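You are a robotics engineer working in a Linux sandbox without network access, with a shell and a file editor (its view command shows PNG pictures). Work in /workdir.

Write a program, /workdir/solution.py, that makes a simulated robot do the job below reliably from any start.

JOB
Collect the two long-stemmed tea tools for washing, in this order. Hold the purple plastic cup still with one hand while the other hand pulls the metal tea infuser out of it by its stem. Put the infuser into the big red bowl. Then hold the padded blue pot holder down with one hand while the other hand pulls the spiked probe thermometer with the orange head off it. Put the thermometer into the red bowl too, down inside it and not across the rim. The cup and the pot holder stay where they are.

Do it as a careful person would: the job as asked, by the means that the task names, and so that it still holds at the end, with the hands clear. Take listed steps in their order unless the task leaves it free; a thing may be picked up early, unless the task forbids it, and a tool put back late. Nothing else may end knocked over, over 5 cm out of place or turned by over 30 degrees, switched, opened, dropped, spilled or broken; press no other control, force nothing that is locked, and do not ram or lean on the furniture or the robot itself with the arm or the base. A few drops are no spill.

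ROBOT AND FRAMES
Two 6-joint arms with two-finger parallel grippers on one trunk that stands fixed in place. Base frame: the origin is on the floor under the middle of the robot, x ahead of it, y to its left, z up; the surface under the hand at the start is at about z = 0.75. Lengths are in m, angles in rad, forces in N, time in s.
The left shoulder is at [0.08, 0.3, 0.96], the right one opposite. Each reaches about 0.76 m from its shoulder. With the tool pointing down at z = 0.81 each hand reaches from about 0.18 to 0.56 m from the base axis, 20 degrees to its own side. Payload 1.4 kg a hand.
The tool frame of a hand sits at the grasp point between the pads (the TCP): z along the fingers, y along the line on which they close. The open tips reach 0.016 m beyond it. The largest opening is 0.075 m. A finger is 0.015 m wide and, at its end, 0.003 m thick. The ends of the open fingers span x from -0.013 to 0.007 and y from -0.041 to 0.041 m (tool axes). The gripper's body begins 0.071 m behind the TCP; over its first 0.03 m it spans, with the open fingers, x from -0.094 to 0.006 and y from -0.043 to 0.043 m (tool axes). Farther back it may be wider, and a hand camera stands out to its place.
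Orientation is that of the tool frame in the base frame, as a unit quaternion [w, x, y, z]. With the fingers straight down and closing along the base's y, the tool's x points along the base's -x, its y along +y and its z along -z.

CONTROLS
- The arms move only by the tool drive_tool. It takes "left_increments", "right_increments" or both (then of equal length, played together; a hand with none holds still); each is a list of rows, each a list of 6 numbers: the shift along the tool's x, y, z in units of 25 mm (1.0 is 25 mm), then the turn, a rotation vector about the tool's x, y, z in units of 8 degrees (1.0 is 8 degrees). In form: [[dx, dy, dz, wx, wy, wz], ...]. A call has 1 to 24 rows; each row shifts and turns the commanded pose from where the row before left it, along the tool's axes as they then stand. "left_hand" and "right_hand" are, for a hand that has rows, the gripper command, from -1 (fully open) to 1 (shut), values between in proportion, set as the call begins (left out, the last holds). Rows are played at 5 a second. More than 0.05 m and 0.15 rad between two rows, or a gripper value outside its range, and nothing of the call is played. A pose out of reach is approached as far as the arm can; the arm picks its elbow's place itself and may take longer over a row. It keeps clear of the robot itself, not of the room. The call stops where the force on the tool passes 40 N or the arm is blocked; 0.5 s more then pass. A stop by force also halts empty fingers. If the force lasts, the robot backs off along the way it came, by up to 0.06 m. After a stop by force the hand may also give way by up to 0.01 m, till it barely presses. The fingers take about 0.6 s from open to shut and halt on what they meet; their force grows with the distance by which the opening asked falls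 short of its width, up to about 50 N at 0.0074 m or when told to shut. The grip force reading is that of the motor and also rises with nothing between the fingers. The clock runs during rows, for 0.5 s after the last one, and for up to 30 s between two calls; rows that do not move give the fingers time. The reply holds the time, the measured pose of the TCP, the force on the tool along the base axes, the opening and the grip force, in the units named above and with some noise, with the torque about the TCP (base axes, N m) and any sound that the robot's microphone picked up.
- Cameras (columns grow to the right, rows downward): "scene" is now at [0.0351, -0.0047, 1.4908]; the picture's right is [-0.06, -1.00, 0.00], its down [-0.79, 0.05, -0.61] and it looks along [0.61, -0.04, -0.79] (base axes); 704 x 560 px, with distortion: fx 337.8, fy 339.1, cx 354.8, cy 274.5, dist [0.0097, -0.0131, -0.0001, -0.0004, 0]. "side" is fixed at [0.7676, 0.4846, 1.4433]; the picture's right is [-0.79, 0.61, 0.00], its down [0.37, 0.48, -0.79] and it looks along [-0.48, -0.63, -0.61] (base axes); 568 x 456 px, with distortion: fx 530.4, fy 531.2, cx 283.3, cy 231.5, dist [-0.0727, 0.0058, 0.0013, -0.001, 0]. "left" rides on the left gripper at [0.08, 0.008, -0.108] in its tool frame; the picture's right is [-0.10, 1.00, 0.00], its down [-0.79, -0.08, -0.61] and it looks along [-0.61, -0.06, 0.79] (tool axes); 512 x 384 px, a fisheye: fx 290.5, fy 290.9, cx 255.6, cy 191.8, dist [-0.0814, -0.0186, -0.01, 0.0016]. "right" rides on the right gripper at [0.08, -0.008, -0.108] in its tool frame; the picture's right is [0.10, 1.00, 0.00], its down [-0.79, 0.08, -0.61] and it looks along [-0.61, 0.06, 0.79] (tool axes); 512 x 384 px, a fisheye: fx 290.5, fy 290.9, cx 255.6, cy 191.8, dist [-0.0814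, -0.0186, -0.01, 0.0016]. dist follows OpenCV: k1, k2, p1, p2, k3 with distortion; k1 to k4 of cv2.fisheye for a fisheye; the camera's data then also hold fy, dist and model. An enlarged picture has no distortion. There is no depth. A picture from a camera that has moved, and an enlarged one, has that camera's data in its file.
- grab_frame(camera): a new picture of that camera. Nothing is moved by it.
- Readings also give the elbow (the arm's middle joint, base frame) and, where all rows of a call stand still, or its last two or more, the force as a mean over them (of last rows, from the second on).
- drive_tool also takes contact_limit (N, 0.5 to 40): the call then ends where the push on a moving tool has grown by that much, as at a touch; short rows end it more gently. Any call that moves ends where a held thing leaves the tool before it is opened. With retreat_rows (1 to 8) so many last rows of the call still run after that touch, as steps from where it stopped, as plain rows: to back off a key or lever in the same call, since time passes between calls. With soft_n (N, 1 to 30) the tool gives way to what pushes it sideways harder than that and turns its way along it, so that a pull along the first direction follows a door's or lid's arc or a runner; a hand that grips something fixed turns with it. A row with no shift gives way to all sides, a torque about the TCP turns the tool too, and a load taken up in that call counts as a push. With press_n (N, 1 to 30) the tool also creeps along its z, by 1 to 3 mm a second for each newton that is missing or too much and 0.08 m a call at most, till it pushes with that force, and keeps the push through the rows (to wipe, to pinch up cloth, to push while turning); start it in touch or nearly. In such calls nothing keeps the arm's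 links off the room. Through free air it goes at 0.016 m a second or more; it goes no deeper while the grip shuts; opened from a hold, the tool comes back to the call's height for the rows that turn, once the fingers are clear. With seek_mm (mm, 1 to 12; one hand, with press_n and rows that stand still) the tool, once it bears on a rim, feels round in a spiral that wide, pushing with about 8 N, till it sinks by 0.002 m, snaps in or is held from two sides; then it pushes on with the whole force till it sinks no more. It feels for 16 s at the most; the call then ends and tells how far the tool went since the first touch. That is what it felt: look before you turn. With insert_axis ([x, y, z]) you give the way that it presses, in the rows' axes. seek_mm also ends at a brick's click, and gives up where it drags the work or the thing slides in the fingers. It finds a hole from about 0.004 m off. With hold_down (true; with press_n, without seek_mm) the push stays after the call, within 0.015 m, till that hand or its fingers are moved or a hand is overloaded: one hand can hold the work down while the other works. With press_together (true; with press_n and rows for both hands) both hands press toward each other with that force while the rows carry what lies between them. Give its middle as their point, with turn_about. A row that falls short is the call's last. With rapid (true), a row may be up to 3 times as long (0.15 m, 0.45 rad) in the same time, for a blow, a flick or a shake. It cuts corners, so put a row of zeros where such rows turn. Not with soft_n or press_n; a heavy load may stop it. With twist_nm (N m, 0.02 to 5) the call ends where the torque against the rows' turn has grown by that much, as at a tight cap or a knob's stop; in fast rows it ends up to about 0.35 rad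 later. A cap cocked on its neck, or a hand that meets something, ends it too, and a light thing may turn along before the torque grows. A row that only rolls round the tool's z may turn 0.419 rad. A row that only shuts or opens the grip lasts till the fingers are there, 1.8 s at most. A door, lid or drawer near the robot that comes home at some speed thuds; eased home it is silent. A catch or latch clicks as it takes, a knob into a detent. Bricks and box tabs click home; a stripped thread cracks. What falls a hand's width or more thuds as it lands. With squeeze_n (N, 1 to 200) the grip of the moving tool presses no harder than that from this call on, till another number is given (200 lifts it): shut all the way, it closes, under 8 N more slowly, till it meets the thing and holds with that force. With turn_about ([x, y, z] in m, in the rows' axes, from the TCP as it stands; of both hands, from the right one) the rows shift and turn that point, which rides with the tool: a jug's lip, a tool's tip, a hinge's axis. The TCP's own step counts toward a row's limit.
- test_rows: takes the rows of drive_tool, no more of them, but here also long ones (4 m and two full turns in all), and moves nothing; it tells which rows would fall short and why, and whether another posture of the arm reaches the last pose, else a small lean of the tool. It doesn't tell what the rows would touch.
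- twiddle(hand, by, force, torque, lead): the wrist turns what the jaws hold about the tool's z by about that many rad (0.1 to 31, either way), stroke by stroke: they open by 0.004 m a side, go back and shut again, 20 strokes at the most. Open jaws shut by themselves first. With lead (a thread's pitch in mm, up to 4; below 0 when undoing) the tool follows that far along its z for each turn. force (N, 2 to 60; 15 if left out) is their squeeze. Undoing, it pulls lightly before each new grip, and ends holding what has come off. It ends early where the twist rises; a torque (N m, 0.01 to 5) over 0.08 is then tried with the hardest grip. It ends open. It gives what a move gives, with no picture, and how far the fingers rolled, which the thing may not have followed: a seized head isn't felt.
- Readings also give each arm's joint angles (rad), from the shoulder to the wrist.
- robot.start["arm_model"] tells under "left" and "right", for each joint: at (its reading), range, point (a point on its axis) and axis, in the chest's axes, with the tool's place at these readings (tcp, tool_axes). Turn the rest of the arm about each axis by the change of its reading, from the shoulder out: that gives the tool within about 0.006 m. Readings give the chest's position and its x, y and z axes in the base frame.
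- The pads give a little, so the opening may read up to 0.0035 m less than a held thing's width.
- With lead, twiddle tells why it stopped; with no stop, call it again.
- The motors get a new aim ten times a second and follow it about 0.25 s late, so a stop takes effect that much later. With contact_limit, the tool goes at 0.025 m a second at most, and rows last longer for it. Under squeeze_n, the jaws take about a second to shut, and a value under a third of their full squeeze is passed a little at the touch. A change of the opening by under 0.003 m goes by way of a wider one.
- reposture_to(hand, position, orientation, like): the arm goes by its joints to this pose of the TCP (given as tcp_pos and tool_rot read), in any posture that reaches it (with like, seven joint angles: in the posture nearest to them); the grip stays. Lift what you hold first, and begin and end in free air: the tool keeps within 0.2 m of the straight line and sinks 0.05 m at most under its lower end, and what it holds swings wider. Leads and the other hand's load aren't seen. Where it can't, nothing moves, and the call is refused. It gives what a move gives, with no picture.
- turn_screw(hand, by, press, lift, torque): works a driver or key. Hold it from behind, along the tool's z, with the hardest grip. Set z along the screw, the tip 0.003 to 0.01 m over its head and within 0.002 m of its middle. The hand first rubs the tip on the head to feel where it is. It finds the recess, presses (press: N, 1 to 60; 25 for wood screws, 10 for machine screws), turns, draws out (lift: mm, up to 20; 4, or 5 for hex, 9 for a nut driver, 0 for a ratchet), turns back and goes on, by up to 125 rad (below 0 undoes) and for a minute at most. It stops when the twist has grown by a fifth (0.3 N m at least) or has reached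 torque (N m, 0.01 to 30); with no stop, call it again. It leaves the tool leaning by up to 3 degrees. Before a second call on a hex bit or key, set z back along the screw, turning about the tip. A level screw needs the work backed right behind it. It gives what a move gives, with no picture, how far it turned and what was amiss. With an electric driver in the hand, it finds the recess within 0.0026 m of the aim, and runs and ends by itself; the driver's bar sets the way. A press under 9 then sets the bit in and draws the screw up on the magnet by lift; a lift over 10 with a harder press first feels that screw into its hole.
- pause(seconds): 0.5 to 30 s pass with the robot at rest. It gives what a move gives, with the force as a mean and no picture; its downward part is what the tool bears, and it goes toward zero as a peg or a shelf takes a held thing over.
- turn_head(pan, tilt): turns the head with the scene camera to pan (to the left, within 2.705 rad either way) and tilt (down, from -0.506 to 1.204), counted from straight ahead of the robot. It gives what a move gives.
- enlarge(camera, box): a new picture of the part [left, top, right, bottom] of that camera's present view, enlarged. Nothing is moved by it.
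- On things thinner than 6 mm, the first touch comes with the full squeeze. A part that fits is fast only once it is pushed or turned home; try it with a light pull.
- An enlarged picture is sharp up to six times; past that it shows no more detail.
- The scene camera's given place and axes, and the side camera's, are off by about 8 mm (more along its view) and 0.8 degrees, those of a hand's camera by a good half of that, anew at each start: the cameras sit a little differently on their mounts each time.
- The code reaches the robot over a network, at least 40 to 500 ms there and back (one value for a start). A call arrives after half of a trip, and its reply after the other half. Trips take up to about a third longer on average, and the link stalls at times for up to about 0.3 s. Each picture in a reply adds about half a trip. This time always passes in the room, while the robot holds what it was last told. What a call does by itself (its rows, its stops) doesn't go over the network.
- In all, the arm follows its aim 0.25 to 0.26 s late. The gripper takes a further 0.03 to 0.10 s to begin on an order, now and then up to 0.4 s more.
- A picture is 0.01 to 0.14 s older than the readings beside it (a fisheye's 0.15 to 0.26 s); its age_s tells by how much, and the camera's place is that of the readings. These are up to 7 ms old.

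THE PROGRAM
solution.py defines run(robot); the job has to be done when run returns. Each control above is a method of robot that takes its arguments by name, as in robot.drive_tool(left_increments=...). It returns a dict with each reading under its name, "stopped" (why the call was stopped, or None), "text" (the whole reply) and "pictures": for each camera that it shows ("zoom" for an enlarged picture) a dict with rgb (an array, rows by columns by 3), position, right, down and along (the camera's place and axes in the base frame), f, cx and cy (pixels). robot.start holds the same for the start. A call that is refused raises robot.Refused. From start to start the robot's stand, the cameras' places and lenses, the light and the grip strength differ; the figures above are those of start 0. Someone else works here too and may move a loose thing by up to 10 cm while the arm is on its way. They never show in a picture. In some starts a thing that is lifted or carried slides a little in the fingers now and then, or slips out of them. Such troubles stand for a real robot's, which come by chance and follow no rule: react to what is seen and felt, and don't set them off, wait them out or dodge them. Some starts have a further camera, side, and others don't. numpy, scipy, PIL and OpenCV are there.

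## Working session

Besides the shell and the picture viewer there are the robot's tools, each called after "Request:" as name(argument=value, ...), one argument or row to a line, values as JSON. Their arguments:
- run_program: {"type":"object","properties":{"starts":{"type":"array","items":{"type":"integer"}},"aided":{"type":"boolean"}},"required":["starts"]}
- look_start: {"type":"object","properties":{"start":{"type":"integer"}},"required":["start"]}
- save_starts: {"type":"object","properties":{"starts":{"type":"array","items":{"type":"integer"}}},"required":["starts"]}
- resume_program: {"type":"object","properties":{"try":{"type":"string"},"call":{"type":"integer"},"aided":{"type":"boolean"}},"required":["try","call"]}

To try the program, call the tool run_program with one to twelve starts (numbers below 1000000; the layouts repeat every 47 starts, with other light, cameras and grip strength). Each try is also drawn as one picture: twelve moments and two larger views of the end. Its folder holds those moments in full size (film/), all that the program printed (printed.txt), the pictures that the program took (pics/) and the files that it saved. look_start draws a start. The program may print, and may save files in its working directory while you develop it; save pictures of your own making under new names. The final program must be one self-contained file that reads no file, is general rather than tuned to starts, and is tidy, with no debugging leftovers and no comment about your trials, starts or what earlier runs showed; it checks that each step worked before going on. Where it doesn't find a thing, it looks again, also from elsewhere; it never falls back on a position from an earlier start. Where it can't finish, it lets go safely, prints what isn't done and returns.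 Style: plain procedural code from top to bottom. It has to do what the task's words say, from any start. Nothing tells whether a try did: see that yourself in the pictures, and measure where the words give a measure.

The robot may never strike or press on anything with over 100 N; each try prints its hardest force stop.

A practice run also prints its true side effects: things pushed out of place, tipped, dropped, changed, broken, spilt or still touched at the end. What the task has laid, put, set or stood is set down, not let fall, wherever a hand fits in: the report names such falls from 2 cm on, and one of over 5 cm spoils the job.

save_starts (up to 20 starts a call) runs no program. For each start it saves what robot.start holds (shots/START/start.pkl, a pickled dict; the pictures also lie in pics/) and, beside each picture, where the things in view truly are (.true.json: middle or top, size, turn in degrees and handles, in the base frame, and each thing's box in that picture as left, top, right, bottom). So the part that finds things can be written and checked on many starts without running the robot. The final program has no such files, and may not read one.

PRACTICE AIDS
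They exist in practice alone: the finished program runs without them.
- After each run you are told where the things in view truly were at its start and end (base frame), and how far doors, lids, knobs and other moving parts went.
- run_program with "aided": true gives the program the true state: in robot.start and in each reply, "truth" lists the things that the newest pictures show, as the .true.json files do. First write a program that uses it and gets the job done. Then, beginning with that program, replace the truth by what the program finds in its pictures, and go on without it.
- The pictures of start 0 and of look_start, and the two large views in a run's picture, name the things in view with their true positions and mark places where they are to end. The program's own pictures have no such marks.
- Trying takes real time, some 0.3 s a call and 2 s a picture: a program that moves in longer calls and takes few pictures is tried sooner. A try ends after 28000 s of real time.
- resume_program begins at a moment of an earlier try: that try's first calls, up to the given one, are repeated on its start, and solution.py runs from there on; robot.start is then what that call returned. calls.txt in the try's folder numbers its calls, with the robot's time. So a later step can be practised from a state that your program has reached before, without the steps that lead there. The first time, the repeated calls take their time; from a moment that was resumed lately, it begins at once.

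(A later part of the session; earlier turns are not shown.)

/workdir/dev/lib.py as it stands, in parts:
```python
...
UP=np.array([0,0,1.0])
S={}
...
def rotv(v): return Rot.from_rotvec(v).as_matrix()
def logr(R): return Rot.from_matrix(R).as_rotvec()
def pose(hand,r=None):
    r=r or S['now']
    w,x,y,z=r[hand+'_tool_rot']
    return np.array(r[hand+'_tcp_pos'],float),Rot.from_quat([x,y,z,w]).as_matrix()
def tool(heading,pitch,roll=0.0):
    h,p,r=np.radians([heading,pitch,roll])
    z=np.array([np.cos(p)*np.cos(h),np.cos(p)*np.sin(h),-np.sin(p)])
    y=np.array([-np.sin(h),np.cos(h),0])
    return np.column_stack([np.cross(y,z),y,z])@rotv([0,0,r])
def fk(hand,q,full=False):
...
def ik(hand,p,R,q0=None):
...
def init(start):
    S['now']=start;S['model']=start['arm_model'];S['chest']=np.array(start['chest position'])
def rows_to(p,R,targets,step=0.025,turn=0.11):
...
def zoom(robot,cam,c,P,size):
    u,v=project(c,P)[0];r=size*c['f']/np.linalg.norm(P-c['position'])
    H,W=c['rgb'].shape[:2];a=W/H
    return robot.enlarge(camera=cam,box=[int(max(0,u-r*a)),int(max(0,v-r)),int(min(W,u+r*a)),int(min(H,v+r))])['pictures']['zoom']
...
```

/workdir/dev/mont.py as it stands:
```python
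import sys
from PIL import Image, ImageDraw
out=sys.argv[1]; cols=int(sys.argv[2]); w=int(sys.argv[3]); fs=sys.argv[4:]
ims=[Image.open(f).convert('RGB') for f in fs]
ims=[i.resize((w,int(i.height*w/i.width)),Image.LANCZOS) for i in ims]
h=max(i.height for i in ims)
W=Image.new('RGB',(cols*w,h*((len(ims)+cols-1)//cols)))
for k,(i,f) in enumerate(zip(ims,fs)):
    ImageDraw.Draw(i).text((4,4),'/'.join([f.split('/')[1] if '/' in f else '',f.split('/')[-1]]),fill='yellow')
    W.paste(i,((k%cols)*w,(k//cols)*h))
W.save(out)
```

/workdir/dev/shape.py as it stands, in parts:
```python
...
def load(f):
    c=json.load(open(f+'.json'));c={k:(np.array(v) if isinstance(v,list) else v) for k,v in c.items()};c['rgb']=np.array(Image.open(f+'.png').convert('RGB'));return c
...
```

View /workdir/dev/m.png

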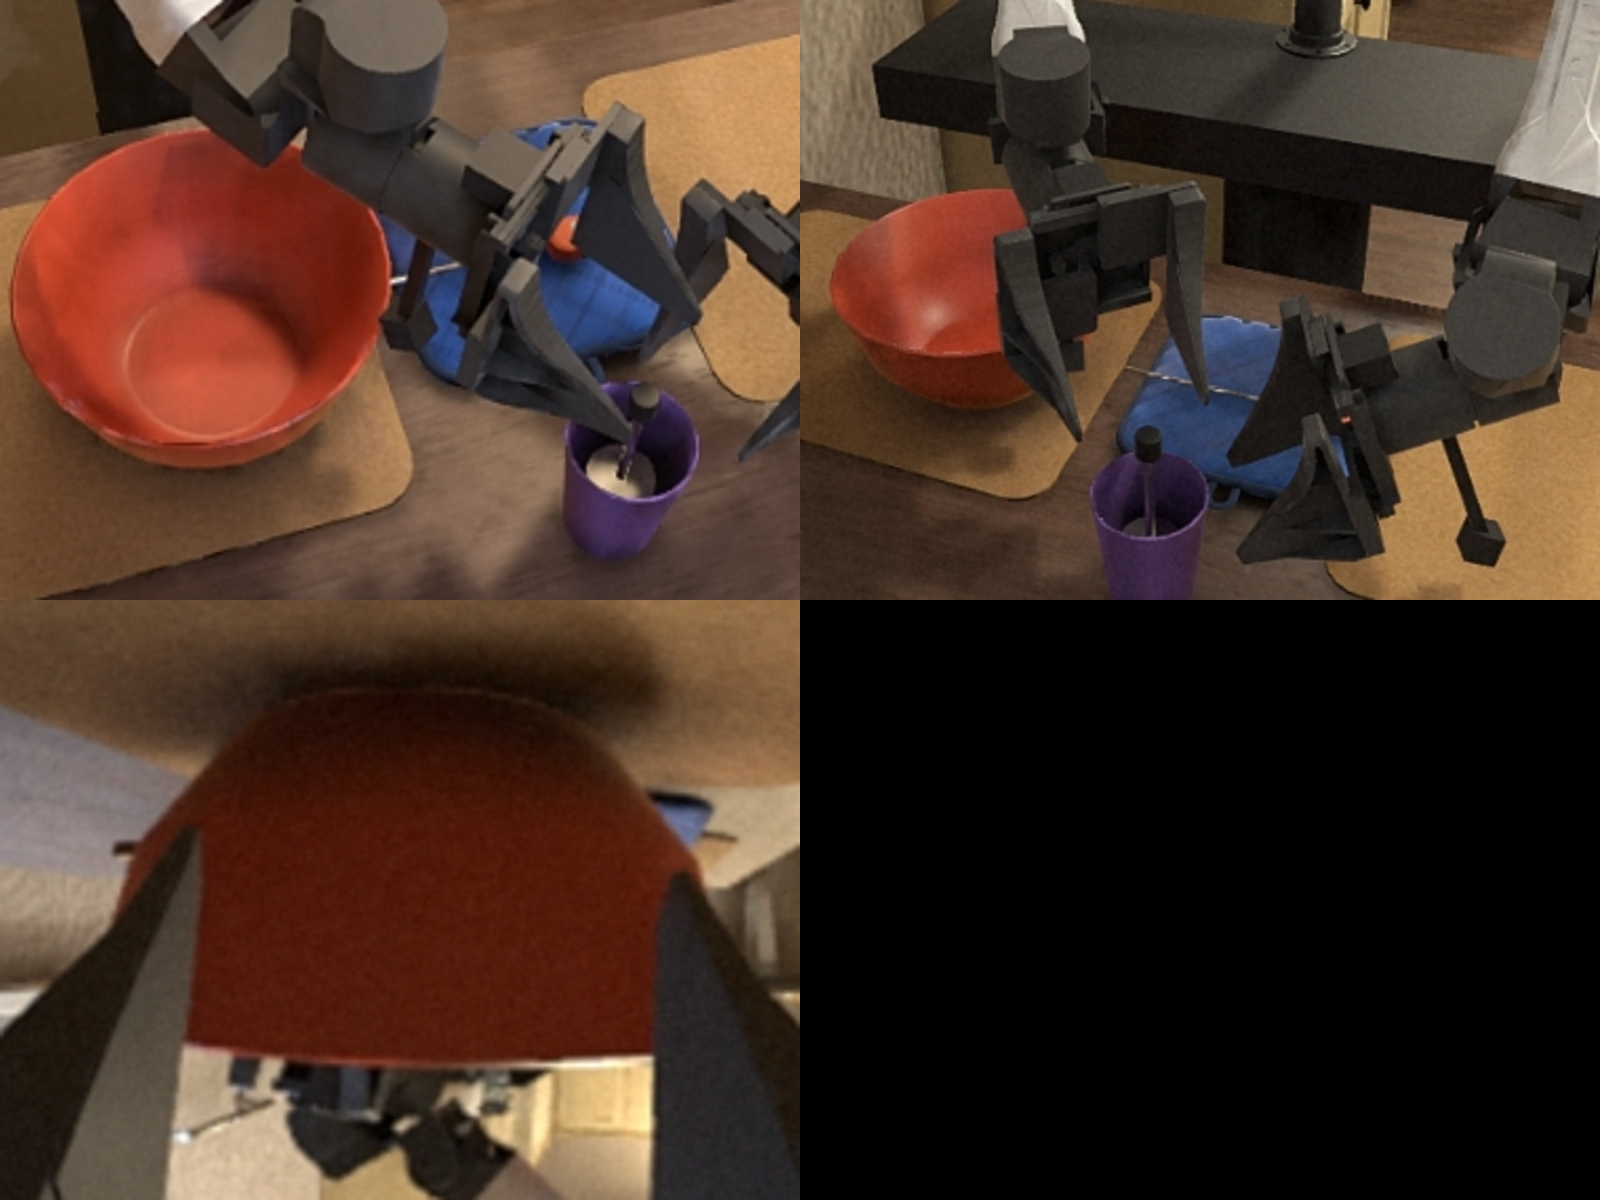

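```bash
cd /workdir; cat > dev/main.py <<'E'
def run(robot):
    import pickle
    init(robot.start)
    log=[]
    def mv(h,p,R,g=None,step=0.025,still=0):
        rows=rows_to(*pose(h),[(p,R)],step)+[[0.0]*6]*still
        for i in range(0,len(rows),24):
            a={h+'_increments':rows[i:i+24]}
            if g is not None:a[h+'_hand']=g
            S['now']=robot.drive_tool(**a);log.append((h,rows[i:i+24],{k:v for k,v in S['now'].items() if k not in('pictures','truth')}))
            extra=[l for l in S['now']['text'].split('\n')[17:] if 'allow a turn' not in l and 'mean force' not in l and not l.startswith(('head','chest'))]
            if extra or S['now']['stopped']:print(len(log),h,S['now']['stopped'],extra)
    def hd(h): return np.array([np.cos(np.radians(h)),np.sin(np.radians(h)),0])
    rng=np.random.default_rng(1)
    cup=np.array([0.65,0.12,0.13])
    mv('right',np.array([0.40,-0.3,1.05]),tool(0,60));mv('left',np.array([0.42,0.3,1.05]),tool(0,60))
    for h,p,R in(('left',cup-0.04*hd(-65)+0.82*UP,tool(-65,22)),('right',cup-0.005*hd(33)+0.865*UP,tool(33,8))):
        for k in range(22):
            mv(h,p+rng.normal(size=3)*(0.02 if k%2 else 0.006),rotv(rng.normal(size=3)*(0.06 if k%2 else 0.02))@R)
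        if h=='left':mv(h,np.array([0.5,0.35,1.0]),tool(-30,30))
    mv('right',cup-0.005*hd(33)+0.96*UP,tool(33,8),g=0.3)
    for k in range(3):mv('left',cup-0.014*hd(-68)+0.805*UP,tool(-68,22),g=-0.7)
    print(pose('left')[0]-(cup-0.014*hd(-68)+0.805*UP))
    for lat in(0,0.01,0.02,0.03,0.04,0.06):
        for z in(0.885,0.86):
            r=robot.test_rows(right_increments=rows_to(*pose('right'),[(cup-0.005*hd(33)+lat*hd(123)+z*UP,tool(33,8))],0.01))
            print(lat,z,r['text'])
    for z in(0.91,0.885,0.86,0.86):
        mv('right',cup-0.005*hd(33)+z*UP,tool(33,8),step=0.008);print(pose('right')[0]-(cup-0.005*hd(33)+z*UP),S['now']['right_ft_force'])
    c=robot.start['pictures']['scene'];zoom(robot,'scene',c,cup+0.86*UP,0.12)
    robot.grab_frame(camera='left');robot.grab_frame(camera='right')
    pickle.dump((log,{k:v for k,v in robot.start.items() if k!='pictures'}),open('log.pkl','wb'))
E
cat dev/lib.py dev/main.py > solution.py
```

```text
(no output)
```

Request:
run_program(
  starts=[1,3],
  aided=true,
)

```text
start 1: the program ran to its end; ended at 77 s after 70 calls; force stops 0; side effects: none; picture: runs/005_start1/film.png
truly, at the start (base frame, m): purple plastic cup middle [0.66, 0.15, 0.798], turned -90.0 degrees; tea infuser middle [0.66, 0.15, 0.824], turned -90.0 degrees; popcorn bowl top [0.5, -0.05, 0.76], turned -90.0 degrees; pot holder middle [0.48, 0.169, 0.758], turned -90.0 degrees; probe thermometer middle [0.48, 0.156, 0.77], turned -90.0 degrees; popcorn bowl middle [0.5, -0.05, 0.805], turned -90.0 degrees; cork placemat middle [0.48, 0.45, 0.752], turned -90.0 degrees; cork placemat middle [0.48, -0.15, 0.752], turned -90.0 degrees; slice of bread middle [0.779, 0.386, 0.771]; bread board middle [0.78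, 0.445, 0.757], turned -90.0 degrees; slice of bread middle [0.779, 0.504, 0.771]
truly, at the end (base frame, m): purple plastic cup middle [0.66, 0.15, 0.798], turned -90.0 degrees; tea infuser middle [0.66, 0.15, 0.824], turned -90.0 degrees; popcorn bowl top [0.5, -0.05, 0.76], turned -90.0 degrees; pot holder middle [0.48, 0.169, 0.758], turned -90.0 degrees; probe thermometer middle [0.48, 0.156, 0.77], turned -90.0 degrees; popcorn bowl middle [0.5, -0.05, 0.805], turned -90.0 degrees; basil plant middle [0.939, 0.155, 0.865], turned -90.0 degrees; slice of bread middle [0.779, 0.386, 0.771]; cork placemat middle [0.48, -0.15, 0.752], turned -90.0 degrees; bread board middle [0.78, 0.445, 0.757], turned -90.0 degrees; cork placemat middle [0.48, 0.45, 0.752], turned -90.0 degrees; slice of bread middle [0.779, 0.504, 0.771]
[ 4.44923078e-05 -8.05739639e-05  1.00000000e-04]
0 0.885 every row is in reach
0 0.86 every row is in reach
0.01 0.885 every row is in reach
0.01 0.86 every row is in reach
0.02 0.885 every row is in reach
0.02 0.86 every row is in reach
0.03 0.885 every row is in reach
0.03 0.86 every row is in reach
0.04 0.885 every row is in reach
0.04 0.86 every row is in reach
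0.06 0.885 every row is in reach
0.06 0.86 every row is in reach
[ 9.33528397e-05  8.23195175e-04 -2.11000000e-02] [9.0, 6.6, 1.5]
[9.33528397e-05 2.31951751e-05 2.00000000e-04] [8.2, 5.7, 0.7]
[-0.00110665  0.0007232   0.0089    ] [4.9, 3.3, 1.0]
[-5.06647160e-04  2.31951751e-05  7.90000000e-03] [-2.9, -2.6, -0.6]

start 3: the program ran to its end; ended at 74 s after 70 calls; force stops 0; side effects: none; picture: runs/005_start3/film.png
truly, at the start (base frame, m): purple plastic cup middle [0.66, 0.1, 0.798], turned -90.0 degrees; tea infuser middle [0.66, 0.1, 0.824], turned -90.0 degrees; popcorn bowl top [0.5, -0.1, 0.76], turned -90.0 degrees; pot holder middle [0.48, 0.119, 0.758], turned -90.0 degrees; probe thermometer middle [0.48, 0.106, 0.77], turned -90.0 degrees; popcorn bowl middle [0.5, -0.1, 0.805], turned -90.0 degrees; cork placemat middle [0.48, -0.2, 0.752], turned -90.0 degrees; cork placemat middle [0.48, 0.4, 0.752], turned -90.0 degrees; slice of bread middle [0.779, 0.336, 0.771]; bread board middle [0.78, 0.395, 0.757], turned -90.0 degrees; slice of bread middle [0.779, 0.454, 0.771]
truly, at the end (base frame, m): purple plastic cup middle [0.66, 0.1, 0.798], turned -90.0 degrees; tea infuser middle [0.66, 0.1, 0.824], turned -90.0 degrees; popcorn bowl top [0.5, -0.1, 0.76], turned -90.0 degrees; pot holder middle [0.48, 0.119, 0.758], turned -90.0 degrees; probe thermometer middle [0.48, 0.106, 0.77], turned -90.0 degrees; popcorn bowl middle [0.5, -0.1, 0.805], turned -90.0 degrees; slice of bread middle [0.779, 0.336, 0.771]; basil plant middle [0.939, 0.105, 0.865], turned -90.0 degrees; bread board middle [0.78, 0.395, 0.757], turned -90.0 degrees; cork placemat middle [0.48, 0.4, 0.752], turned -90.0 degrees; slice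 of bread middle [0.779, 0.454, 0.771]; cork placemat middle [0.48, -0.2, 0.752], turned -90.0 degrees
[-0.00015551 -0.00048057  0.0004    ]
0 0.885 every row is in reach
0 0.86 every row is in reach
0.01 0.885 every row is in reach
0.01 0.86 every row is in reach
0.02 0.885 every row is in reach
0.02 0.86 every row is in reach
0.03 0.885 every row is in reach
0.03 0.86 every row is in reach
0.04 0.885 every row is in reach
0.04 0.86 every row is in reach
0.06 0.885 every row is in reach
0.06 0.86 every row is in reach
[-2.00664716e-03  2.31951751e-05  1.72000000e-02] [-1.6, -1.3, 1.5]
[-0.00080665  0.0007232   0.0035    ] [-11.2, -8.4, -0.4]
[ 0.00029335 -0.0001768   0.0025    ] [-0.5, -0.5, 1.3]
[-0.00020665  0.0015232   0.0002    ] [-1.0, -0.8, -0.8]
```

```bash
cd /workdir; cat > dev/e4.py <<'E'
import pickle,sys
sys.path.insert(0,'dev')
from lib import *
np.set_printoptions(linewidth=200,suppress=True)
from PIL import Image,ImageDraw
W=Image.new('RGB',(1800,1000),'white');D=ImageDraw.Draw(W);row=0
for run in sys.argv[1:]:
  log,st=pickle.load(open(f'runs/{run}/log.pkl','rb'));init(st)
  for hand in('left','right'):
    p,R=pose(hand,st);q0=np.array(st[hand+'_joint angles']);E=[];dQ=[];TT=[]
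    for h,rows,r in log:
        if h!=hand:continue
        for w in rows:
            p=p+R@np.array(w[:3])*0.025;R=R@rotv(np.array(w[3:])*np.radians(8))
        q=np.array(r[hand+'_joint angles']);qc,e,_=ik(hand,p,R,q);qm,_,_=ik(hand,*pose(hand,r),q)
        pp,T,pts,axs=fk(hand,q,True);tau=np.cross(axs,pp-pts)@r[hand+'_ft_force']+axs@r[hand+'_ft_torque']
        i=[0,1,3,4,5,6];E.append((qc-qm)[i]);dQ.append((q-q0)[i]);q0=q;TT.append(tau)
    E=np.array(E);dQ=np.array(dQ);TT=np.array(TT)
    for j in range(6):
        x0,y0=j*300+150,row*250+125;D.line([x0-140,y0,x0+140,y0],fill='grey');D.line([x0,y0-120,x0,y0+120],fill='grey')
        D.line([x0-140,y0-40,x0+140,y0-40],fill='#ddd');D.line([x0-140,y0+40,x0+140,y0+40],fill='#ddd');D.text((x0-140,y0-120),f'{run} {hand} j{j+1}',fill='black')
        for a,b in zip(dQ[2:,j],E[2:,j]):
            x,y=x0+np.clip(a,-.14,.14)*1000,y0-b*4000;D.ellipse([x-2,y-2,x+2,y+2],fill='red')
    print(run,hand,'corr tau,E',[round(np.corrcoef(E[2:,j],TT[2:,j])[0,1],2) for j in range(6)],'tau sd',TT[2:].std(0).round(2))
    row+=1
W.save('dev/m.png')
E
python3 dev/e4.py 005_start1 005_start3 | sed 's/np.float64//g'; python3 dev/mont.py dev/m2.png 3 560 $(ls runs/005_start?/pics/*.png | grep -v 000_)
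```

```text
005_start1 left corr tau,E [(-0.28), (0.05), (-0.38), (0.45), (0.06), (-0.24)] tau sd [1.55 0.53 1.63 1.33 0.86 0.33]
005_start1 right corr tau,E [(-0.12), (-0.6), (-0.81), (0.76), (-0.38), (-0.64)] tau sd [0.33 0.91 1.3  0.82 0.1  0.07]
005_start3 left corr tau,E [(-0.37), (0.14), (-0.59), (0.45), (0.16), (-0.25)] tau sd [1.93 0.73 1.98 1.5  0.97 0.38]
005_start3 right corr tau,E [(-0.34), (-0.79), (-0.53), (0.35), (0.06), (-0.64)] tau sd [0.4  1.14 1.15 0.66 0.11 0.06]
```

View /workdir/dev/m.png

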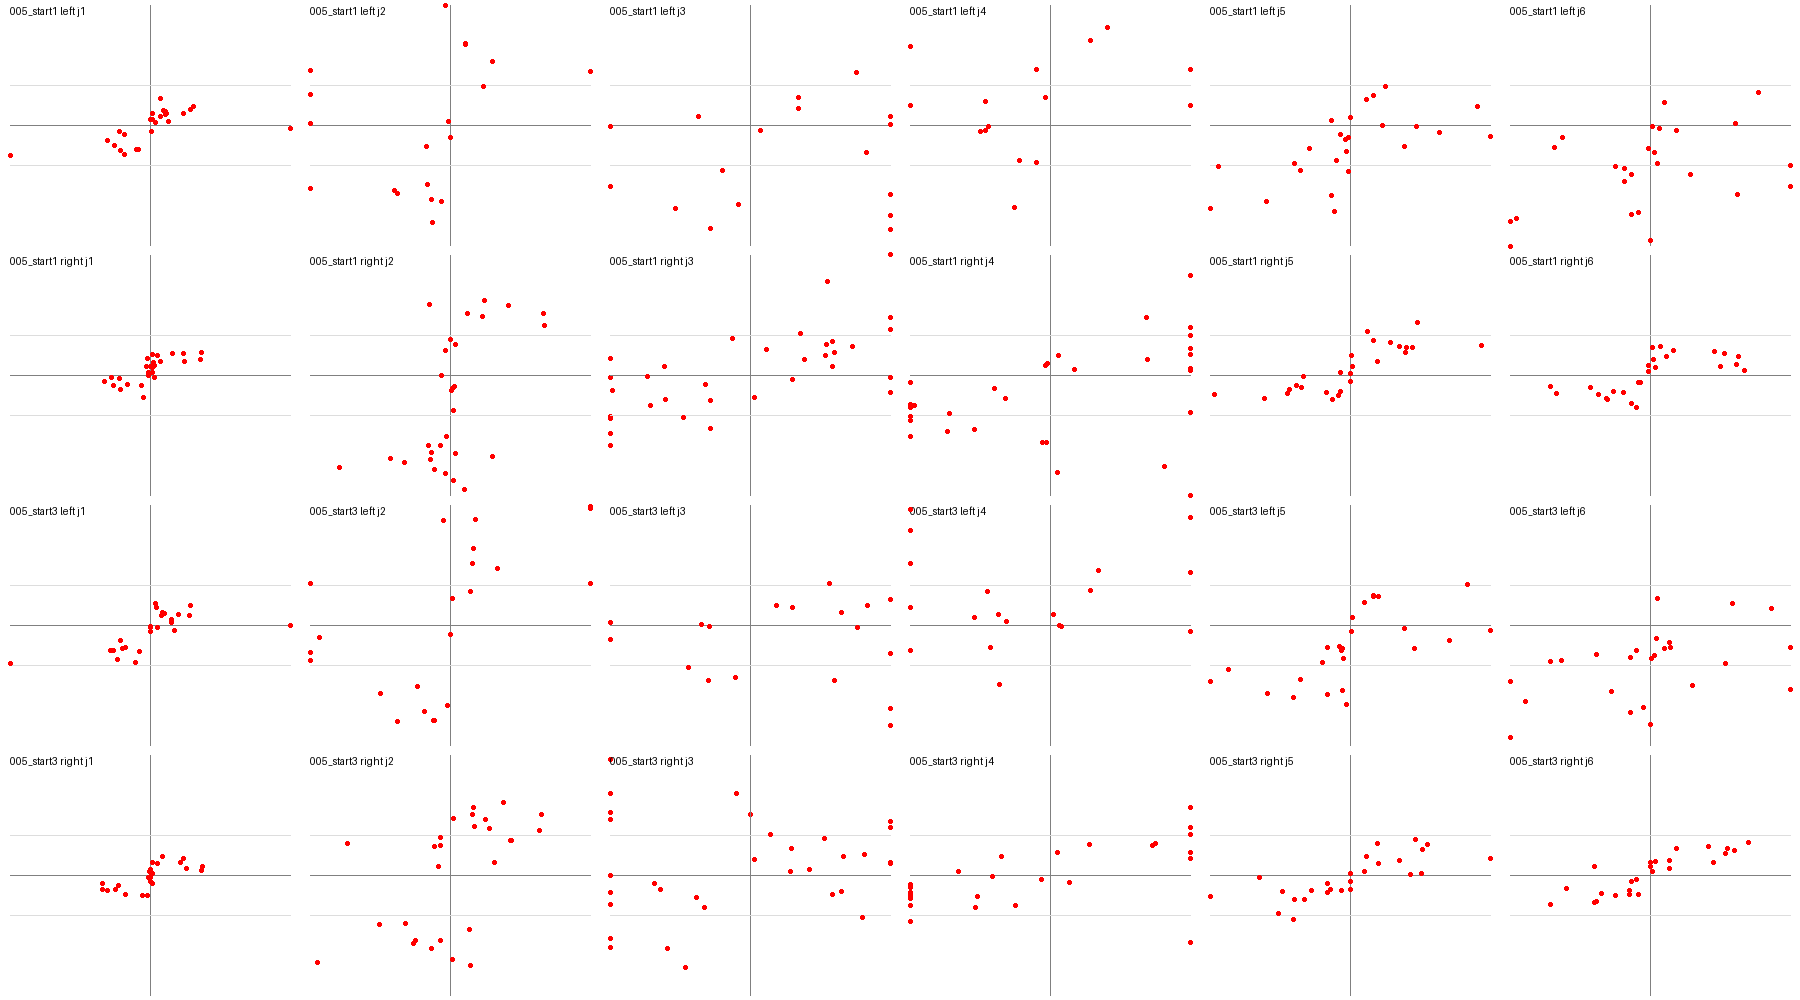

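View /workdir/dev/m2.png

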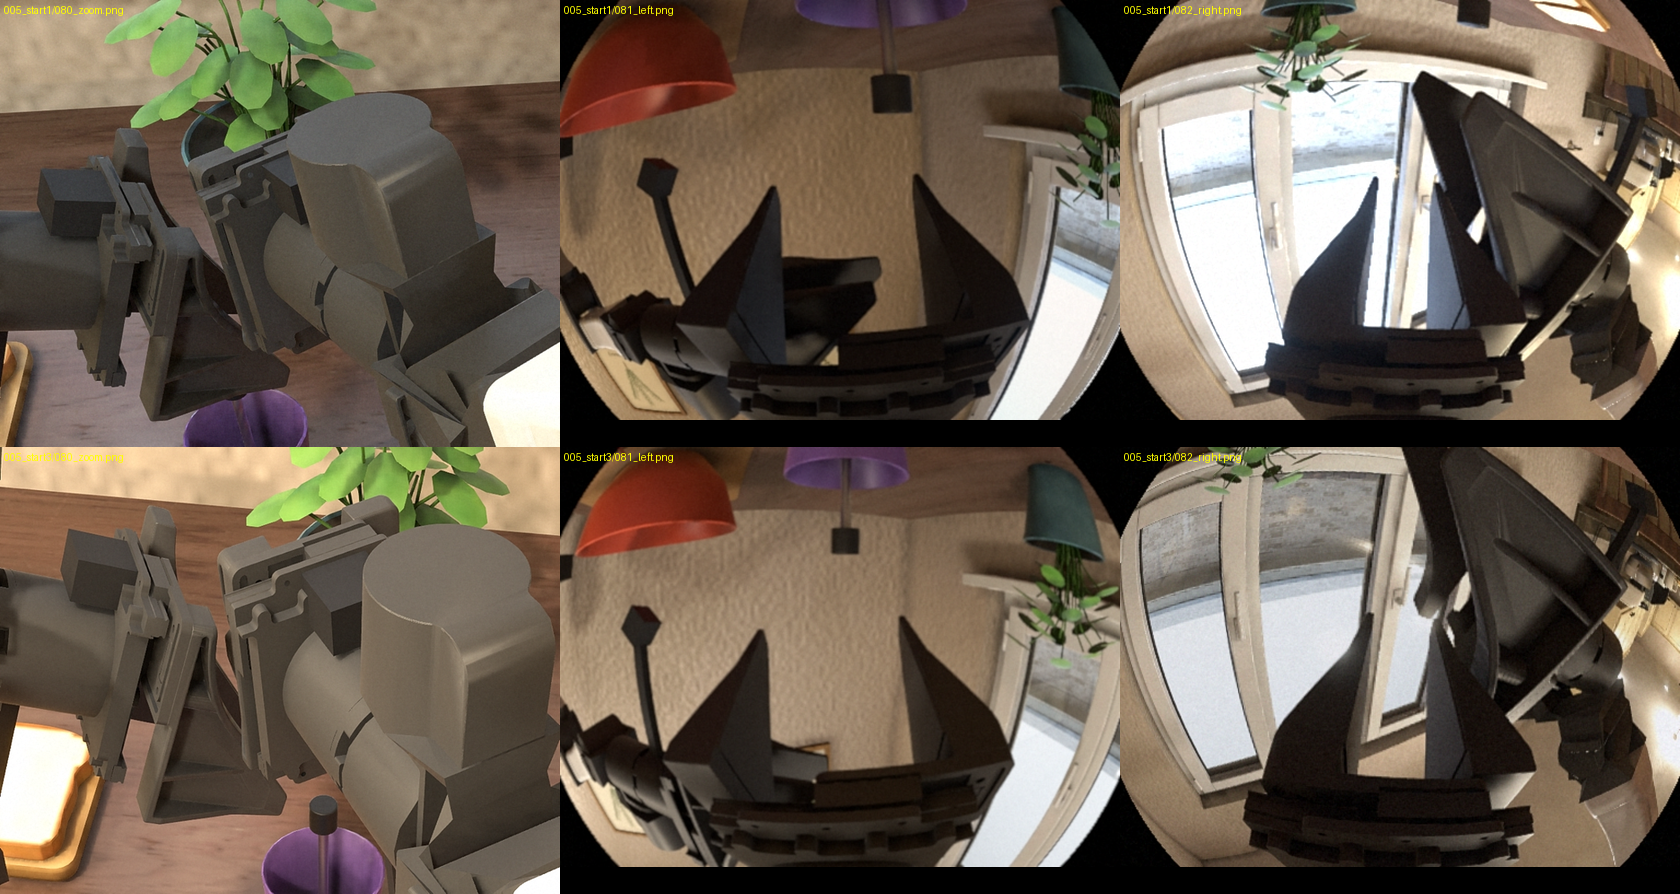

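```bash
cd /workdir; cat > dev/lib2.py <<'E'
JOINTS=[0,1,3,4,5,6]
def joints(hand,r=None): return np.array((r or S['now'])[hand+'_joint angles'],float)
def band(hand,q):
    p,_,pts,_=fk(hand,q,True)
    reach=np.linalg.norm((pts[4]-pts[1])[:2])
    return np.array([0.0035,0.028*reach,0,0.006,0.006,0.004,0.003])
def ik2(hand,p,R,q0=None):
    m=S['model'][hand]
    q=np.array(q0 if q0 is not None else m['at'],float)
    lo,hi=np.array(m['range']).T+[[0.1],[-0.1]];lo[3]=0.5;lo[5]=0.25;hi[5]=2.9;lo[2]=hi[2]=0
    for it in range(30):
        pp,T,pts,axs=fk(hand,q,True)
        e=np.r_[p-pp,0.2*logr(R@T.T)]
        if np.linalg.norm(e)<1e-4: return q
        J=np.vstack([np.cross(axs,pp-pts).T,0.2*axs.T])
        d=np.linalg.solve(J.T@J+1e-5*np.eye(6),J.T@e)
        q[JOINTS]+=d*min(1,0.4/np.abs(d).max())
        q=np.clip(q,lo,hi)
    return None
def fine_joints(hand):
    q=joints(hand)
    return q
def drive(robot,hand,goals,step=0.025,grip=None,**kw):
    q=joints(hand);slack=S.setdefault('slack',{}).setdefault(hand,np.zeros(7))
    path=[]
    for g in goals:
        (a,A),(b,B)=fk(hand,q),fk(hand,g)
        n=int(np.ceil(max(np.linalg.norm(b-a)/step,np.linalg.norm(logr(A.T@B))/(4*step),np.abs(g-q).max()/(8*step),1)))
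        path+=[q+(g-q)*(i+1)/n for i in range(n)];q=g
    q=joints(hand);aim=q+slack;rows=[];aims=[]
    for g in path:
        b=band(hand,g);slack=np.clip(slack+12*(g-q),-b,b);q=g
        for r in rows_to(*fk(hand,aim),[fk(hand,g+slack)],0.045,0.14):rows.append(r);aims.append(g+slack)
        aim=g+slack
    for i in range(0,len(rows),24):
        a={hand+'_increments':rows[i:i+24]}
        if grip is not None:a[hand+'_hand']=grip
        S['now']=robot.drive_tool(**a,**kw)
        if S['now']['stopped']:
            print('stopped',S['now']['stopped']);break
    S['raw']=aim-joints(hand)
    S['slack'][hand]=np.clip(aim-joints(hand),-b,b)
E
cat > dev/main.py <<'E'
def run(robot):
    import pickle
    init(robot.start)
    t={x['name']:np.array(x['centre']) for x in robot.start['truth'] if 'centre' in x}
    cup=t['purple plastic cup']*[1,1,0];bowl=t['popcorn bowl']*[1,1,0];pad=t['pot holder']*[1,1,0]
    log=[];mv=[]
    def go(h,p,R,n=2,step=0.025):
        g=ik2(h,p,R,joints(h))
        if g is None:print('no ik',h,p);return
        for k in range(n):
            q0=joints(h);drive(robot,h,[g],step)
            a,b=pose(h);print(h,k,'err',np.round((a-p)*1000,1),np.degrees(logr(b@R.T)).round(1),'dq',((joints(h)-g)*1000).round()[JOINTS],'mv',((g-q0)*1000).round()[JOINTS])
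            mv.append((h,q0,g,joints(h),S['raw']))
    def snap(*hs):
        for h in hs:
            log.append((h,robot.grab_frame(camera=h)['pictures'][h],{k:v for k,v in S['now'].items() if k not in('pictures','truth')}))
    def hd(h): return np.array([np.cos(np.radians(h)),np.sin(np.radians(h)),0])
    for h in('left','right'): log.append((h,robot.start['pictures'][h],{k:v for k,v in S['now'].items() if k!='pictures'}))
    go('right',np.array([0.40,-0.3,0.98]),tool(0,80),1)
    go('left',np.array([0.42,0.3,0.97]),tool(0,80),1)
    go('left',cup-0.15*hd(-62)+0.92*UP,tool(-62,45));snap('left')
    go('left',cup-0.09*hd(-68)+0.84*UP,tool(-68,28));snap('left')
    go('left',cup-0.06*hd(-68)+0.825*UP,tool(-68,22),step=0.01);snap('left')
    go('left',cup-0.15*hd(-62)+0.95*UP,tool(-62,45),1)
    go('left',pad+[0,0.02,0.92],tool(-90,72));snap('left')
    go('left',pad+[0,0.03,0.84],tool(-90,72),step=0.01);snap('left')
    go('left',pad+[0,0.03,0.97],tool(-90,72),1)
    go('left',bowl-0.01*hd(-45)+0.97*UP,tool(-45,57));snap('left')
    go('left',bowl-0.04*hd(-45)+0.91*UP,tool(-45,57));snap('left')
    go('left',bowl-0.04*hd(-45)+0.98*UP,tool(-45,57),1)
    go('left',np.array([0.42,0.35,0.97]),tool(0,70),1)
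    go('right',cup-0.24*hd(33)+1.0*UP,tool(33,55));snap('right')
    go('right',cup-0.12*hd(33)+0.95*UP,tool(33,38));snap('right')
    go('right',cup-0.04*hd(33)+0.97*UP,tool(33,22));snap('right')
    go('right',cup+0.0*hd(33)+0.975*UP,tool(33,8))
    go('right',cup+0.0*hd(33)+0.945*UP,tool(33,8),step=0.01);snap('right')
    go('right',cup+0.0*hd(33)+1.0*UP,tool(33,8),1)
    go('right',bowl+0.03*hd(45)+0.99*UP,tool(45,62));snap('right')
    go('right',pad+[-0.065,-0.055,0.98],tool(20,55),1)
    go('right',pad+[-0.065,-0.055,0.86],tool(20,55));snap('right')
    go('right',pad+[-0.065,-0.055,0.98],tool(20,55),1)
    pickle.dump((log,robot.start['truth'],mv),open('log.pkl','wb'))
E
cat dev/lib.py dev/lib2.py dev/main.py > solution.py
```

```text
(no output)
```

Request:
run_program(
  starts=[6,9,10],
  aided=true,
)

```text
start 6: the program ran to its end; ended at 54 s after 47 calls; force stops 0; side effects: none; picture: runs/006_start6/film.png
truly, at the start (base frame, m): purple plastic cup middle [0.66, 0.15, 0.798], turned -90.0 degrees; tea infuser middle [0.66, 0.15, 0.824], turned -90.0 degrees; popcorn bowl top [0.5, -0.05, 0.76], turned -90.0 degrees; pot holder middle [0.48, 0.169, 0.758], turned -90.0 degrees; probe thermometer middle [0.48, 0.156, 0.77], turned -90.0 degrees; popcorn bowl middle [0.5, -0.05, 0.805], turned -90.0 degrees; cork placemat middle [0.48, 0.45, 0.752], turned -90.0 degrees; cork placemat middle [0.48, -0.15, 0.752], turned -90.0 degrees; slice of bread middle [0.779, 0.386, 0.771]; bread board middle [0.78, 0.445, 0.757], turned -90.0 degrees; slice of bread middle [0.779, 0.504, 0.771]
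truly, at the end (base frame, m): purple plastic cup middle [0.66, 0.15, 0.798], turned -90.0 degrees; tea infuser middle [0.66, 0.15, 0.824], turned -90.0 degrees; popcorn bowl top [0.5, -0.05, 0.76], turned -90.0 degrees; pot holder middle [0.48, 0.169, 0.758], turned -90.0 degrees; probe thermometer middle [0.48, 0.156, 0.77], turned -90.0 degrees; popcorn bowl middle [0.5, -0.05, 0.805], turned -90.0 degrees; cork placemat middle [0.48, 0.45, 0.752], turned -90.0 degrees; cork placemat middle [0.48, -0.15, 0.752], turned -90.0 degrees; slice of bread middle [0.779, 0.386, 0.771]; bread board middle [0.78, 0.445, 0.757], turned -90.0 degrees; slice of bread middle [0.779, 0.504, 0.771]
] mv [ 1.  4.  2. -4. -5.  3.]
left 0 err [ 0.4  1.6 -3.4] [-0.1  0.4 -0.1] dq [-5.  6.  2. -0. -4. -7.] mv [  -2.  -42. -454.  499.   -3.    1.]
left 0 err [ 1.7 -1.1  1.6] [-0.5 -0.2  0. ] dq [ -1.   4. -10.  -1.  -4.   3.] mv [ 448.  179. -238. -453.  241. 1245.]
left 1 err [-0.4  1.4  0.8] [-0.   0.1  0.1] dq [-1. -3. -2.  6. -2.  2.] mv [ 1. -4. 10.  1.  4. -3.]
left 0 err [ 1.1 -2.4 -0.1] [-0.1  0.1  0.2] dq [  2.  10. -17.   7.   2.   6.] mv [  -7. -167.  531. -364.   -2.   -8.]
left 1 err [-0.4 -0.3 -0.2] [-0.  -0.3 -0.1] dq [ 2. -4.  9. -9.  2. -3.] mv [ -2. -10.  17.  -7.  -2.  -6.]
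left 0 err [-0.3  2.6 -4.6] [0.1 0.1 0. ] dq [ -3.  -9.  33. -21.  -3.  -5.] mv [  -2.    4. -288.  288.   -2.    3.]
left 0 err [0.8 1.2 4.2] [-0.3 -0.1 -0.1] dq [ -7.   1. -18.  16. -11.  -5.] mv [-791. -445.  594.   75.   28.  -17.]
right 0 err [-1.6 -1.6 -1.9] [-0.2  0.4  0. ] dq [-3. -5. 10.  0. -3. -1.] mv [ 686.  293. -399. -325.   68.   92.]
right 1 err [1.3 1.1 0.1] [ 0.2 -0.   0.1] dq [-1.  5. -9.  0. -1.  2.] mv [  3.   5. -10.  -0.   3.   1.]
right 0 err [1.  0.8 0.4] [ 0.  -0.3 -0.2] dq [ 1.  5. -5. -3.  6. -1.] mv [ -15.  273. -101. -466.   13.  -34.]
right 1 err [-1.1 -0.6 -2.2] [-0.   0.1  0.1] dq [-1. -2. 10. -5. -1. -1.] mv [-1. -5.  5.  3. -6.  1.]
right 0 err [ 0.8  0.7 -1.1] [-0.3  0.1 -0.2] dq [  2.  14. -26.  15.   7.  -2.] mv [  -7.  241. -326. -198.    7.  -26.]
right 1 err [ 2.5 -0.3 -1.7] [ 0.  -0.2 -0.1] dq [ -4.  14. -16.   1.  -0.  -2.] mv [ -2. -14.  26. -15.  -7.   2.]
right 0 err [-2.   0.  -1.5] [ 0.3  0.  -0.4] dq [  3. -14.  34. -22.   9.   7.] mv [   1.  112.  -36. -320.    3.  -19.]
right 1 err [ 1.4 -0.4  0. ] [-0.  -0.6 -0.4] dq [ -1.   1.   5. -14.   7.  -5.] mv [ -3.  14. -34.  22.  -9.  -7.]
right 0 err [-1.4  1.6 -1.4] [-0.3  0.1  0.4] dq [ 1.  2. -2.  3. -7. -3.] mv [  1.  16.  80. -88.  -7.   5.]
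right 1 err [ 1.3 -1.1  1.7] [-0.1  0.1  0. ] dq [ -2.   3. -14.  13.  -1.  -2.] mv [-1. -2.  2. -3.  7.  3.]
no ik right [0.66 0.15 1.  ]
no ik right [ 0.5212132 -0.0287868  0.99     ]
right 0 err [-0.4 -1.  -3.3] [-0.6  0.5  0.3] dq [-1.  9. -9. 10. -6. -8.] mv [ 261. -401.   35. 1263.  232.  476.]
right 0 err [-0.9 -0.5 -2.2] [ 0.1  0.2 -0.2] dq [ 1.  0.  9. -7. -2.  3.] mv [   1.  -21.  511. -501.    6.    8.]
right 1 err [ 0.7 -3.6 -2. ] [-0.3  0.3 -0.5] dq [-5.  0.  8.  1.  3.  3.] mv [-1. -0. -9.  7.  2. -3.]
right 0 err [-0.3 -1.9 -1.5] [-0.3 -0.  -0. ] dq [-1. -7. 19. -8.  1. -1.] mv [   5.   12. -510.  490.   -3.   -3.]

start 9: the program ran to its end; ended at 57 s after 50 calls; force stops 0; side effects: none; picture: runs/006_start9/film.png
truly, at the start (base frame, m): purple plastic cup middle [0.61, 0.1, 0.798], turned -90.0 degrees; tea infuser middle [0.61, 0.1, 0.824], turned -90.0 degrees; popcorn bowl top [0.45, -0.1, 0.76], turned -90.0 degrees; pot holder middle [0.43, 0.119, 0.758], turned -90.0 degrees; probe thermometer middle [0.43, 0.106, 0.77], turned -90.0 degrees; popcorn bowl middle [0.45, -0.1, 0.805], turned -90.0 degrees; cork placemat middle [0.43, -0.2, 0.752], turned -90.0 degrees; cork placemat middle [0.43, 0.4, 0.752], turned -90.0 degrees; slice of bread middle [0.729, 0.336, 0.771]; bread board middle [0.73, 0.395, 0.757], turned -90.0 degrees; slice of bread middle [0.729, 0.454, 0.771]
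truly, at the end (base frame, m): purple plastic cup middle [0.61, 0.1, 0.798], turned -90.0 degrees; tea infuser middle [0.61, 0.1, 0.824], turned -90.0 degrees; popcorn bowl top [0.45, -0.1, 0.76], turned -90.0 degrees; pot holder middle [0.43, 0.119, 0.758], turned -90.0 degrees; probe thermometer middle [0.43, 0.106, 0.77], turned -90.0 degrees; popcorn bowl middle [0.45, -0.1, 0.805], turned -90.0 degrees; cork placemat middle [0.43, 0.4, 0.752], turned -90.0 degrees; cork placemat middle [0.43, -0.2, 0.752], turned -90.0 degrees; slice of bread middle [0.729, 0.336, 0.771]; bread board middle [0.73, 0.395, 0.757], turned -90.0 degrees; slice of bread middle [0.729, 0.454, 0.771]
3.  7.] mv [ 436.  323. -444. -347.  299. 1202.]
left 1 err [ 2.  -0.8  0. ] [-0.3 -0.2  0.2] dq [ -1.   0.   2. -10.   2.   2.] mv [-4.  4.  8. -6. -3. -7.]
left 0 err [ 1.2 -1.8  2.4] [-0.5 -0.5 -0.2] dq [ 1. -2. -1. -6. -1. -2.] mv [   2. -160.  506. -339.   -1.   -2.]
left 1 err [1.9 0.8 1.2] [-0.  -0.2  0.1] dq [-2. -1. -3.  3.  2. -0.] mv [-1.  2.  1.  6.  1.  2.]
left 0 err [ 0.1  0.  -2.4] [0.3 0.3 0. ] dq [ 1.  9. -8.  8.  1.  2.] mv [   2.   -3. -268.  273.   -2.    0.]
left 0 err [ 1.  -0.2  2.3] [-0.5 -0.7  0.3] dq [ -4.  -8.   0.  -5. -11.   5.] mv [-945. -439.  595.   66.  -58. -150.]
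right 0 err [-3.3 -0.4 -0.3] [ 0.2  0.4 -0. ] dq [ 2. -9. 11.  1. -5.  7.] mv [ 668.   -8.   28. -455.   51.   74.]
right 1 err [-0.4 -1.5 -1.9] [-0.1  0.2 -0.1] dq [-3. -0.  7. -2. -2. -0.] mv [ -2.   9. -11.  -1.   5.  -7.]
right 0 err [ 1.1 -0.3 -1.8] [-0.3  0.4 -0.3] dq [ -1.   8. -11.  11.   4.   3.] mv [ -12.  269.  -26. -545.   10.  -28.]
right 1 err [2.1 3.1 1.3] [ 0.4 -0.6  0. ] dq [  3.   5.  -5. -12.   4.   0.] mv [  1.  -8.  11. -11.  -4.  -3.]
right 0 err [0.4 1.3 2.6] [ 0.2 -0.2  0.2] dq [ 0.  0. -6.  1. -3.  1.] mv [ -10.  167. -143. -292.    0.  -22.]
right 1 err [2.4 0.4 4.9] [ 0.6 -0.7 -0.1] dq [ -2.  -2.  -6. -10.  -0.   1.] mv [-0. -0.  6. -1.  3. -1.]
right 0 err [-0.2 -0.6  3.2] [ 0.3 -0.3 -0.1] dq [-1. -7.  5. -4.  2.  0.] mv [  -1.  121.   -1. -348.    2.  -18.]
right 1 err [-1.2  1.6 -1.8] [ 0.  -0.   0.3] dq [ 3.  2.  5. -4. -2. -1.] mv [ 1.  7. -5.  4. -2. -0.]
right 0 err [2.1 0.5 3.4] [ 0.2 -0.3 -0.2] dq [ -1.   3. -12.   4.   2.   0.] mv [ -3.  47.  33. -83.   2.   1.]
right 1 err [-1.3  1.  -2.2] [-0.2  0.1  0.3] dq [ 3.  1.  5. -6. -2. -3.] mv [ 1. -3. 12. -4. -2. -0.]
right 0 err [ 0.9 -1.8 -4.4] [-0.2  0.1 -0.2] dq [-3.  6.  5. -5.  2. -1.] mv [ -3. -84. -87. 171.   2.   3.]
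right 0 err [ 0.1 -0.1 -0.4] [-0.1  0.  -0.1] dq [ 1. -1.  1.  2.  1. -0.] mv [-175. -291. -126. 1375. -218. -292.]
right 1 err [1.5 0.3 2. ] [-0.  -0.4 -0.1] dq [-1. -1. -6. -0.  3. -0.] mv [-1.  1. -1. -2. -1.  0.]
right 0 err [-0.2  0.9  1.6] [0.2 0.  0.5] dq [ 1. -1. -4.  3. -6. -7.] mv [ 477.  -44.  145. -151.  472.  789.]
right 0 err [ 2.3 -1.2  3.5] [ 0.2 -0.4 -0.4] dq [-2. -9.  3. -1.  4.  0.] mv [  -1.   91.  356. -446.    6.    7.]
right 1 err [-0.4 -1.2 -1.5] [-0.5  0.2  0. ] dq [ 1.  3. -2.  7.  3. -2.] mv [ 2.  9. -3.  1. -4. -0.]
right 0 err [ 2.  -2.3 -4.3] [-0.2  0.4 -0.5] dq [-6.  3. 10. -6. -3.  2.] mv [  -1.  -93. -350.  436.   -3.    2.]

start 10: the program ran to its end; ended at 76 s after 48 calls; force stops 0; side effects: none; picture: runs/006_start10/film.png
truly, at the start (base frame, m): purple plastic cup middle [0.61, 0.05, 0.798], turned -90.0 degrees; tea infuser middle [0.61, 0.05, 0.824], turned -90.0 degrees; popcorn bowl top [0.45, -0.15, 0.76], turned -90.0 degrees; pot holder middle [0.43, 0.069, 0.758], turned -90.0 degrees; probe thermometer middle [0.43, 0.056, 0.77], turned -90.0 degrees; popcorn bowl middle [0.45, -0.15, 0.805], turned -90.0 degrees; cork placemat middle [0.43, -0.25, 0.752], turned -90.0 degrees; cork placemat middle [0.43, 0.35, 0.752], turned -90.0 degrees; slice of bread middle [0.729, 0.286, 0.771]; bread board middle [0.73, 0.345, 0.757], turned -90.0 degrees; slice of bread middle [0.729, 0.404, 0.771]
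truly, at the end (base frame, m): purple plastic cup middle [0.61, 0.05, 0.798], turned -90.0 degrees; tea infuser middle [0.61, 0.05, 0.824], turned -90.0 degrees; popcorn bowl top [0.45, -0.15, 0.76], turned -90.0 degrees; pot holder middle [0.43, 0.069, 0.758], turned -90.0 degrees; probe thermometer middle [0.43, 0.056, 0.77], turned -90.0 degrees; popcorn bowl middle [0.45, -0.15, 0.805], turned -90.0 degrees; cork placemat middle [0.43, 0.35, 0.752], turned -90.0 degrees; cork placemat middle [0.43, -0.25, 0.752], turned -90.0 degrees; slice of bread middle [0.729, 0.404, 0.771]; slice of bread middle [0.729, 0.286, 0.771]; bread board middle [0.73, 0.345, 0.757], turned -90.0 degrees
-1.3  1.1 -2.2] [ 0.4  0.6 -0.2] dq [-1.  7. -3. 10. -1. -4.] mv [   2.  -73. -412.  484.    3.    0.]
no ik left [ 0.44292893 -0.14292893  0.97      ]
left 0 err [-1.2  0.8  1.9] [-0.2 -0.  -0.3] dq [ -1. -13.  16.  -7.  -6.  -5.] mv [ 394.  257. -119. -580.  325. 1148.]
left 1 err [-0.4  0.3 -1.6] [ 0.1  0.  -0.1] dq [ 1. -1.  9. -5.  1. -1.] mv [  1.  13. -16.   7.   6.   5.]
left 0 err [ 2.4 -0.4  0.7] [-0.1  0.1  0.2] dq [ -3.  21. -42.  23.  -1.   1.] mv [  -1.   63. -400.  335.   -1.    1.]
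left 0 err [-1.4  0.9 -1.4] [0.5 0.1 0.3] dq [ 3. -3. 10. -4. 12.  5.] mv [-1011.  -690.  1041.  -125.   -94.  -208.]
right 0 err [-0.9  1.7 -2.9] [0.  0.6 0.1] dq [ 3.  7.  0.  0. -2.  5.] mv [ 561. -120.  162. -478.   -8.  -14.]
right 1 err [ 0.1 -0.2 -0.4] [ 0.3 -0.1 -0. ] dq [-2. -4.  7. -7. -4.  0.] mv [-3. -7. -0. -0.  2. -5.]
right 0 err [-0.3 -0.2  0.2] [-0.3 -0.1 -0.1] dq [ 2. -1.  0.  1.  7. -1.] mv [   5.  277.   -1. -569.    3.    5.]
right 1 err [ 0.6 -0.9  0.2] [-0.1 -0.1 -0.1] dq [-2. -1.  0.  1.  0. -1.] mv [-2.  1. -0. -1. -7.  1.]
right 0 err [-0.7  0.9 -1.3] [-0.2  0.2  0.3] dq [ 1.  1.  1.  4. -4. -2.] mv [   3.  170. -127. -323.   -1.    5.]
right 1 err [ 1.5 -1.2  1. ] [ 0.1 -0.2 -0.2] dq [-3. -1. -1. -3.  1. -0.] mv [-1. -1. -1. -4.  4.  2.]
right 0 err [-0.2  0.9  1.1] [ 0.3 -0.4  0.1] dq [  1.  -1.   4. -12.   0.  -0.] mv [   4.  125.    1. -365.   -1.    3.]
right 1 err [ 0.8 -0.3  0.1] [ 0.2 -0.2  0.1] dq [ -2.   1.   3. -10.  -4.  -0.] mv [-1.  1. -4. 12. -0.  0.]
right 0 err [-0.4  1.8 -1. ] [-0.1  0.2  0.2] dq [ 1.  2. -5.  7. -2. -0.] mv [  2.  54.  33. -81.   4.   0.]
right 1 err [-0.4 -0.4 -2.2] [ 0.1 -0.  -0.3] dq [ 1.  2.  7. -7.  5.  2.] mv [-1. -2.  5. -7.  2.  0.]
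right 0 err [-0.4 -1.9 -2.3] [-0.1  0.2 -0.1] dq [-2. -2.  9. -4.  1. -0.] mv [ -1. -96. -83. 177.  -5.  -2.]
right 0 err [ 0.1 -0.5  0.8] [ 0.1 -0.3 -0.2] dq [-0. -6.  3. -3. -0.  2.] mv [-204. -256. -202. 1436. -185. -380.]
right 1 err [-0.   0.4  3.2] [-0.  -0.3  0.3] dq [ 2. -4. -7.  6. -0. -4.] mv [ 0.  6. -3.  3.  0. -2.]
right 0 err [0.7 0.3 0. ] [-0.  -0.1  0. ] dq [ 0.  0. -0. -1.  2. -2.] mv [ 507. -122.  255. -224.  484.  823.]
right 0 err [0.1 0.8 0.9] [ 0.1 -0.2 -0. ] dq [ 2. -2. -1. -0.  2.  1.] mv [  -0.  117.  336. -452.   -2.    2.]
right 1 err [-0.2 -0.1 -0.8] [ 0.1 -0.1  0.1] dq [ 0. -2.  6. -7. -2. -1.] mv [-2.  2.  1.  0. -2. -1.]
right 0 err [ 0.8 -1.2 -2.4] [ 0.   0.2 -0.2] dq [-3. -2. 10. -8. -2. -1.] mv [  -0. -115. -342.  460.    2.    1.]
```

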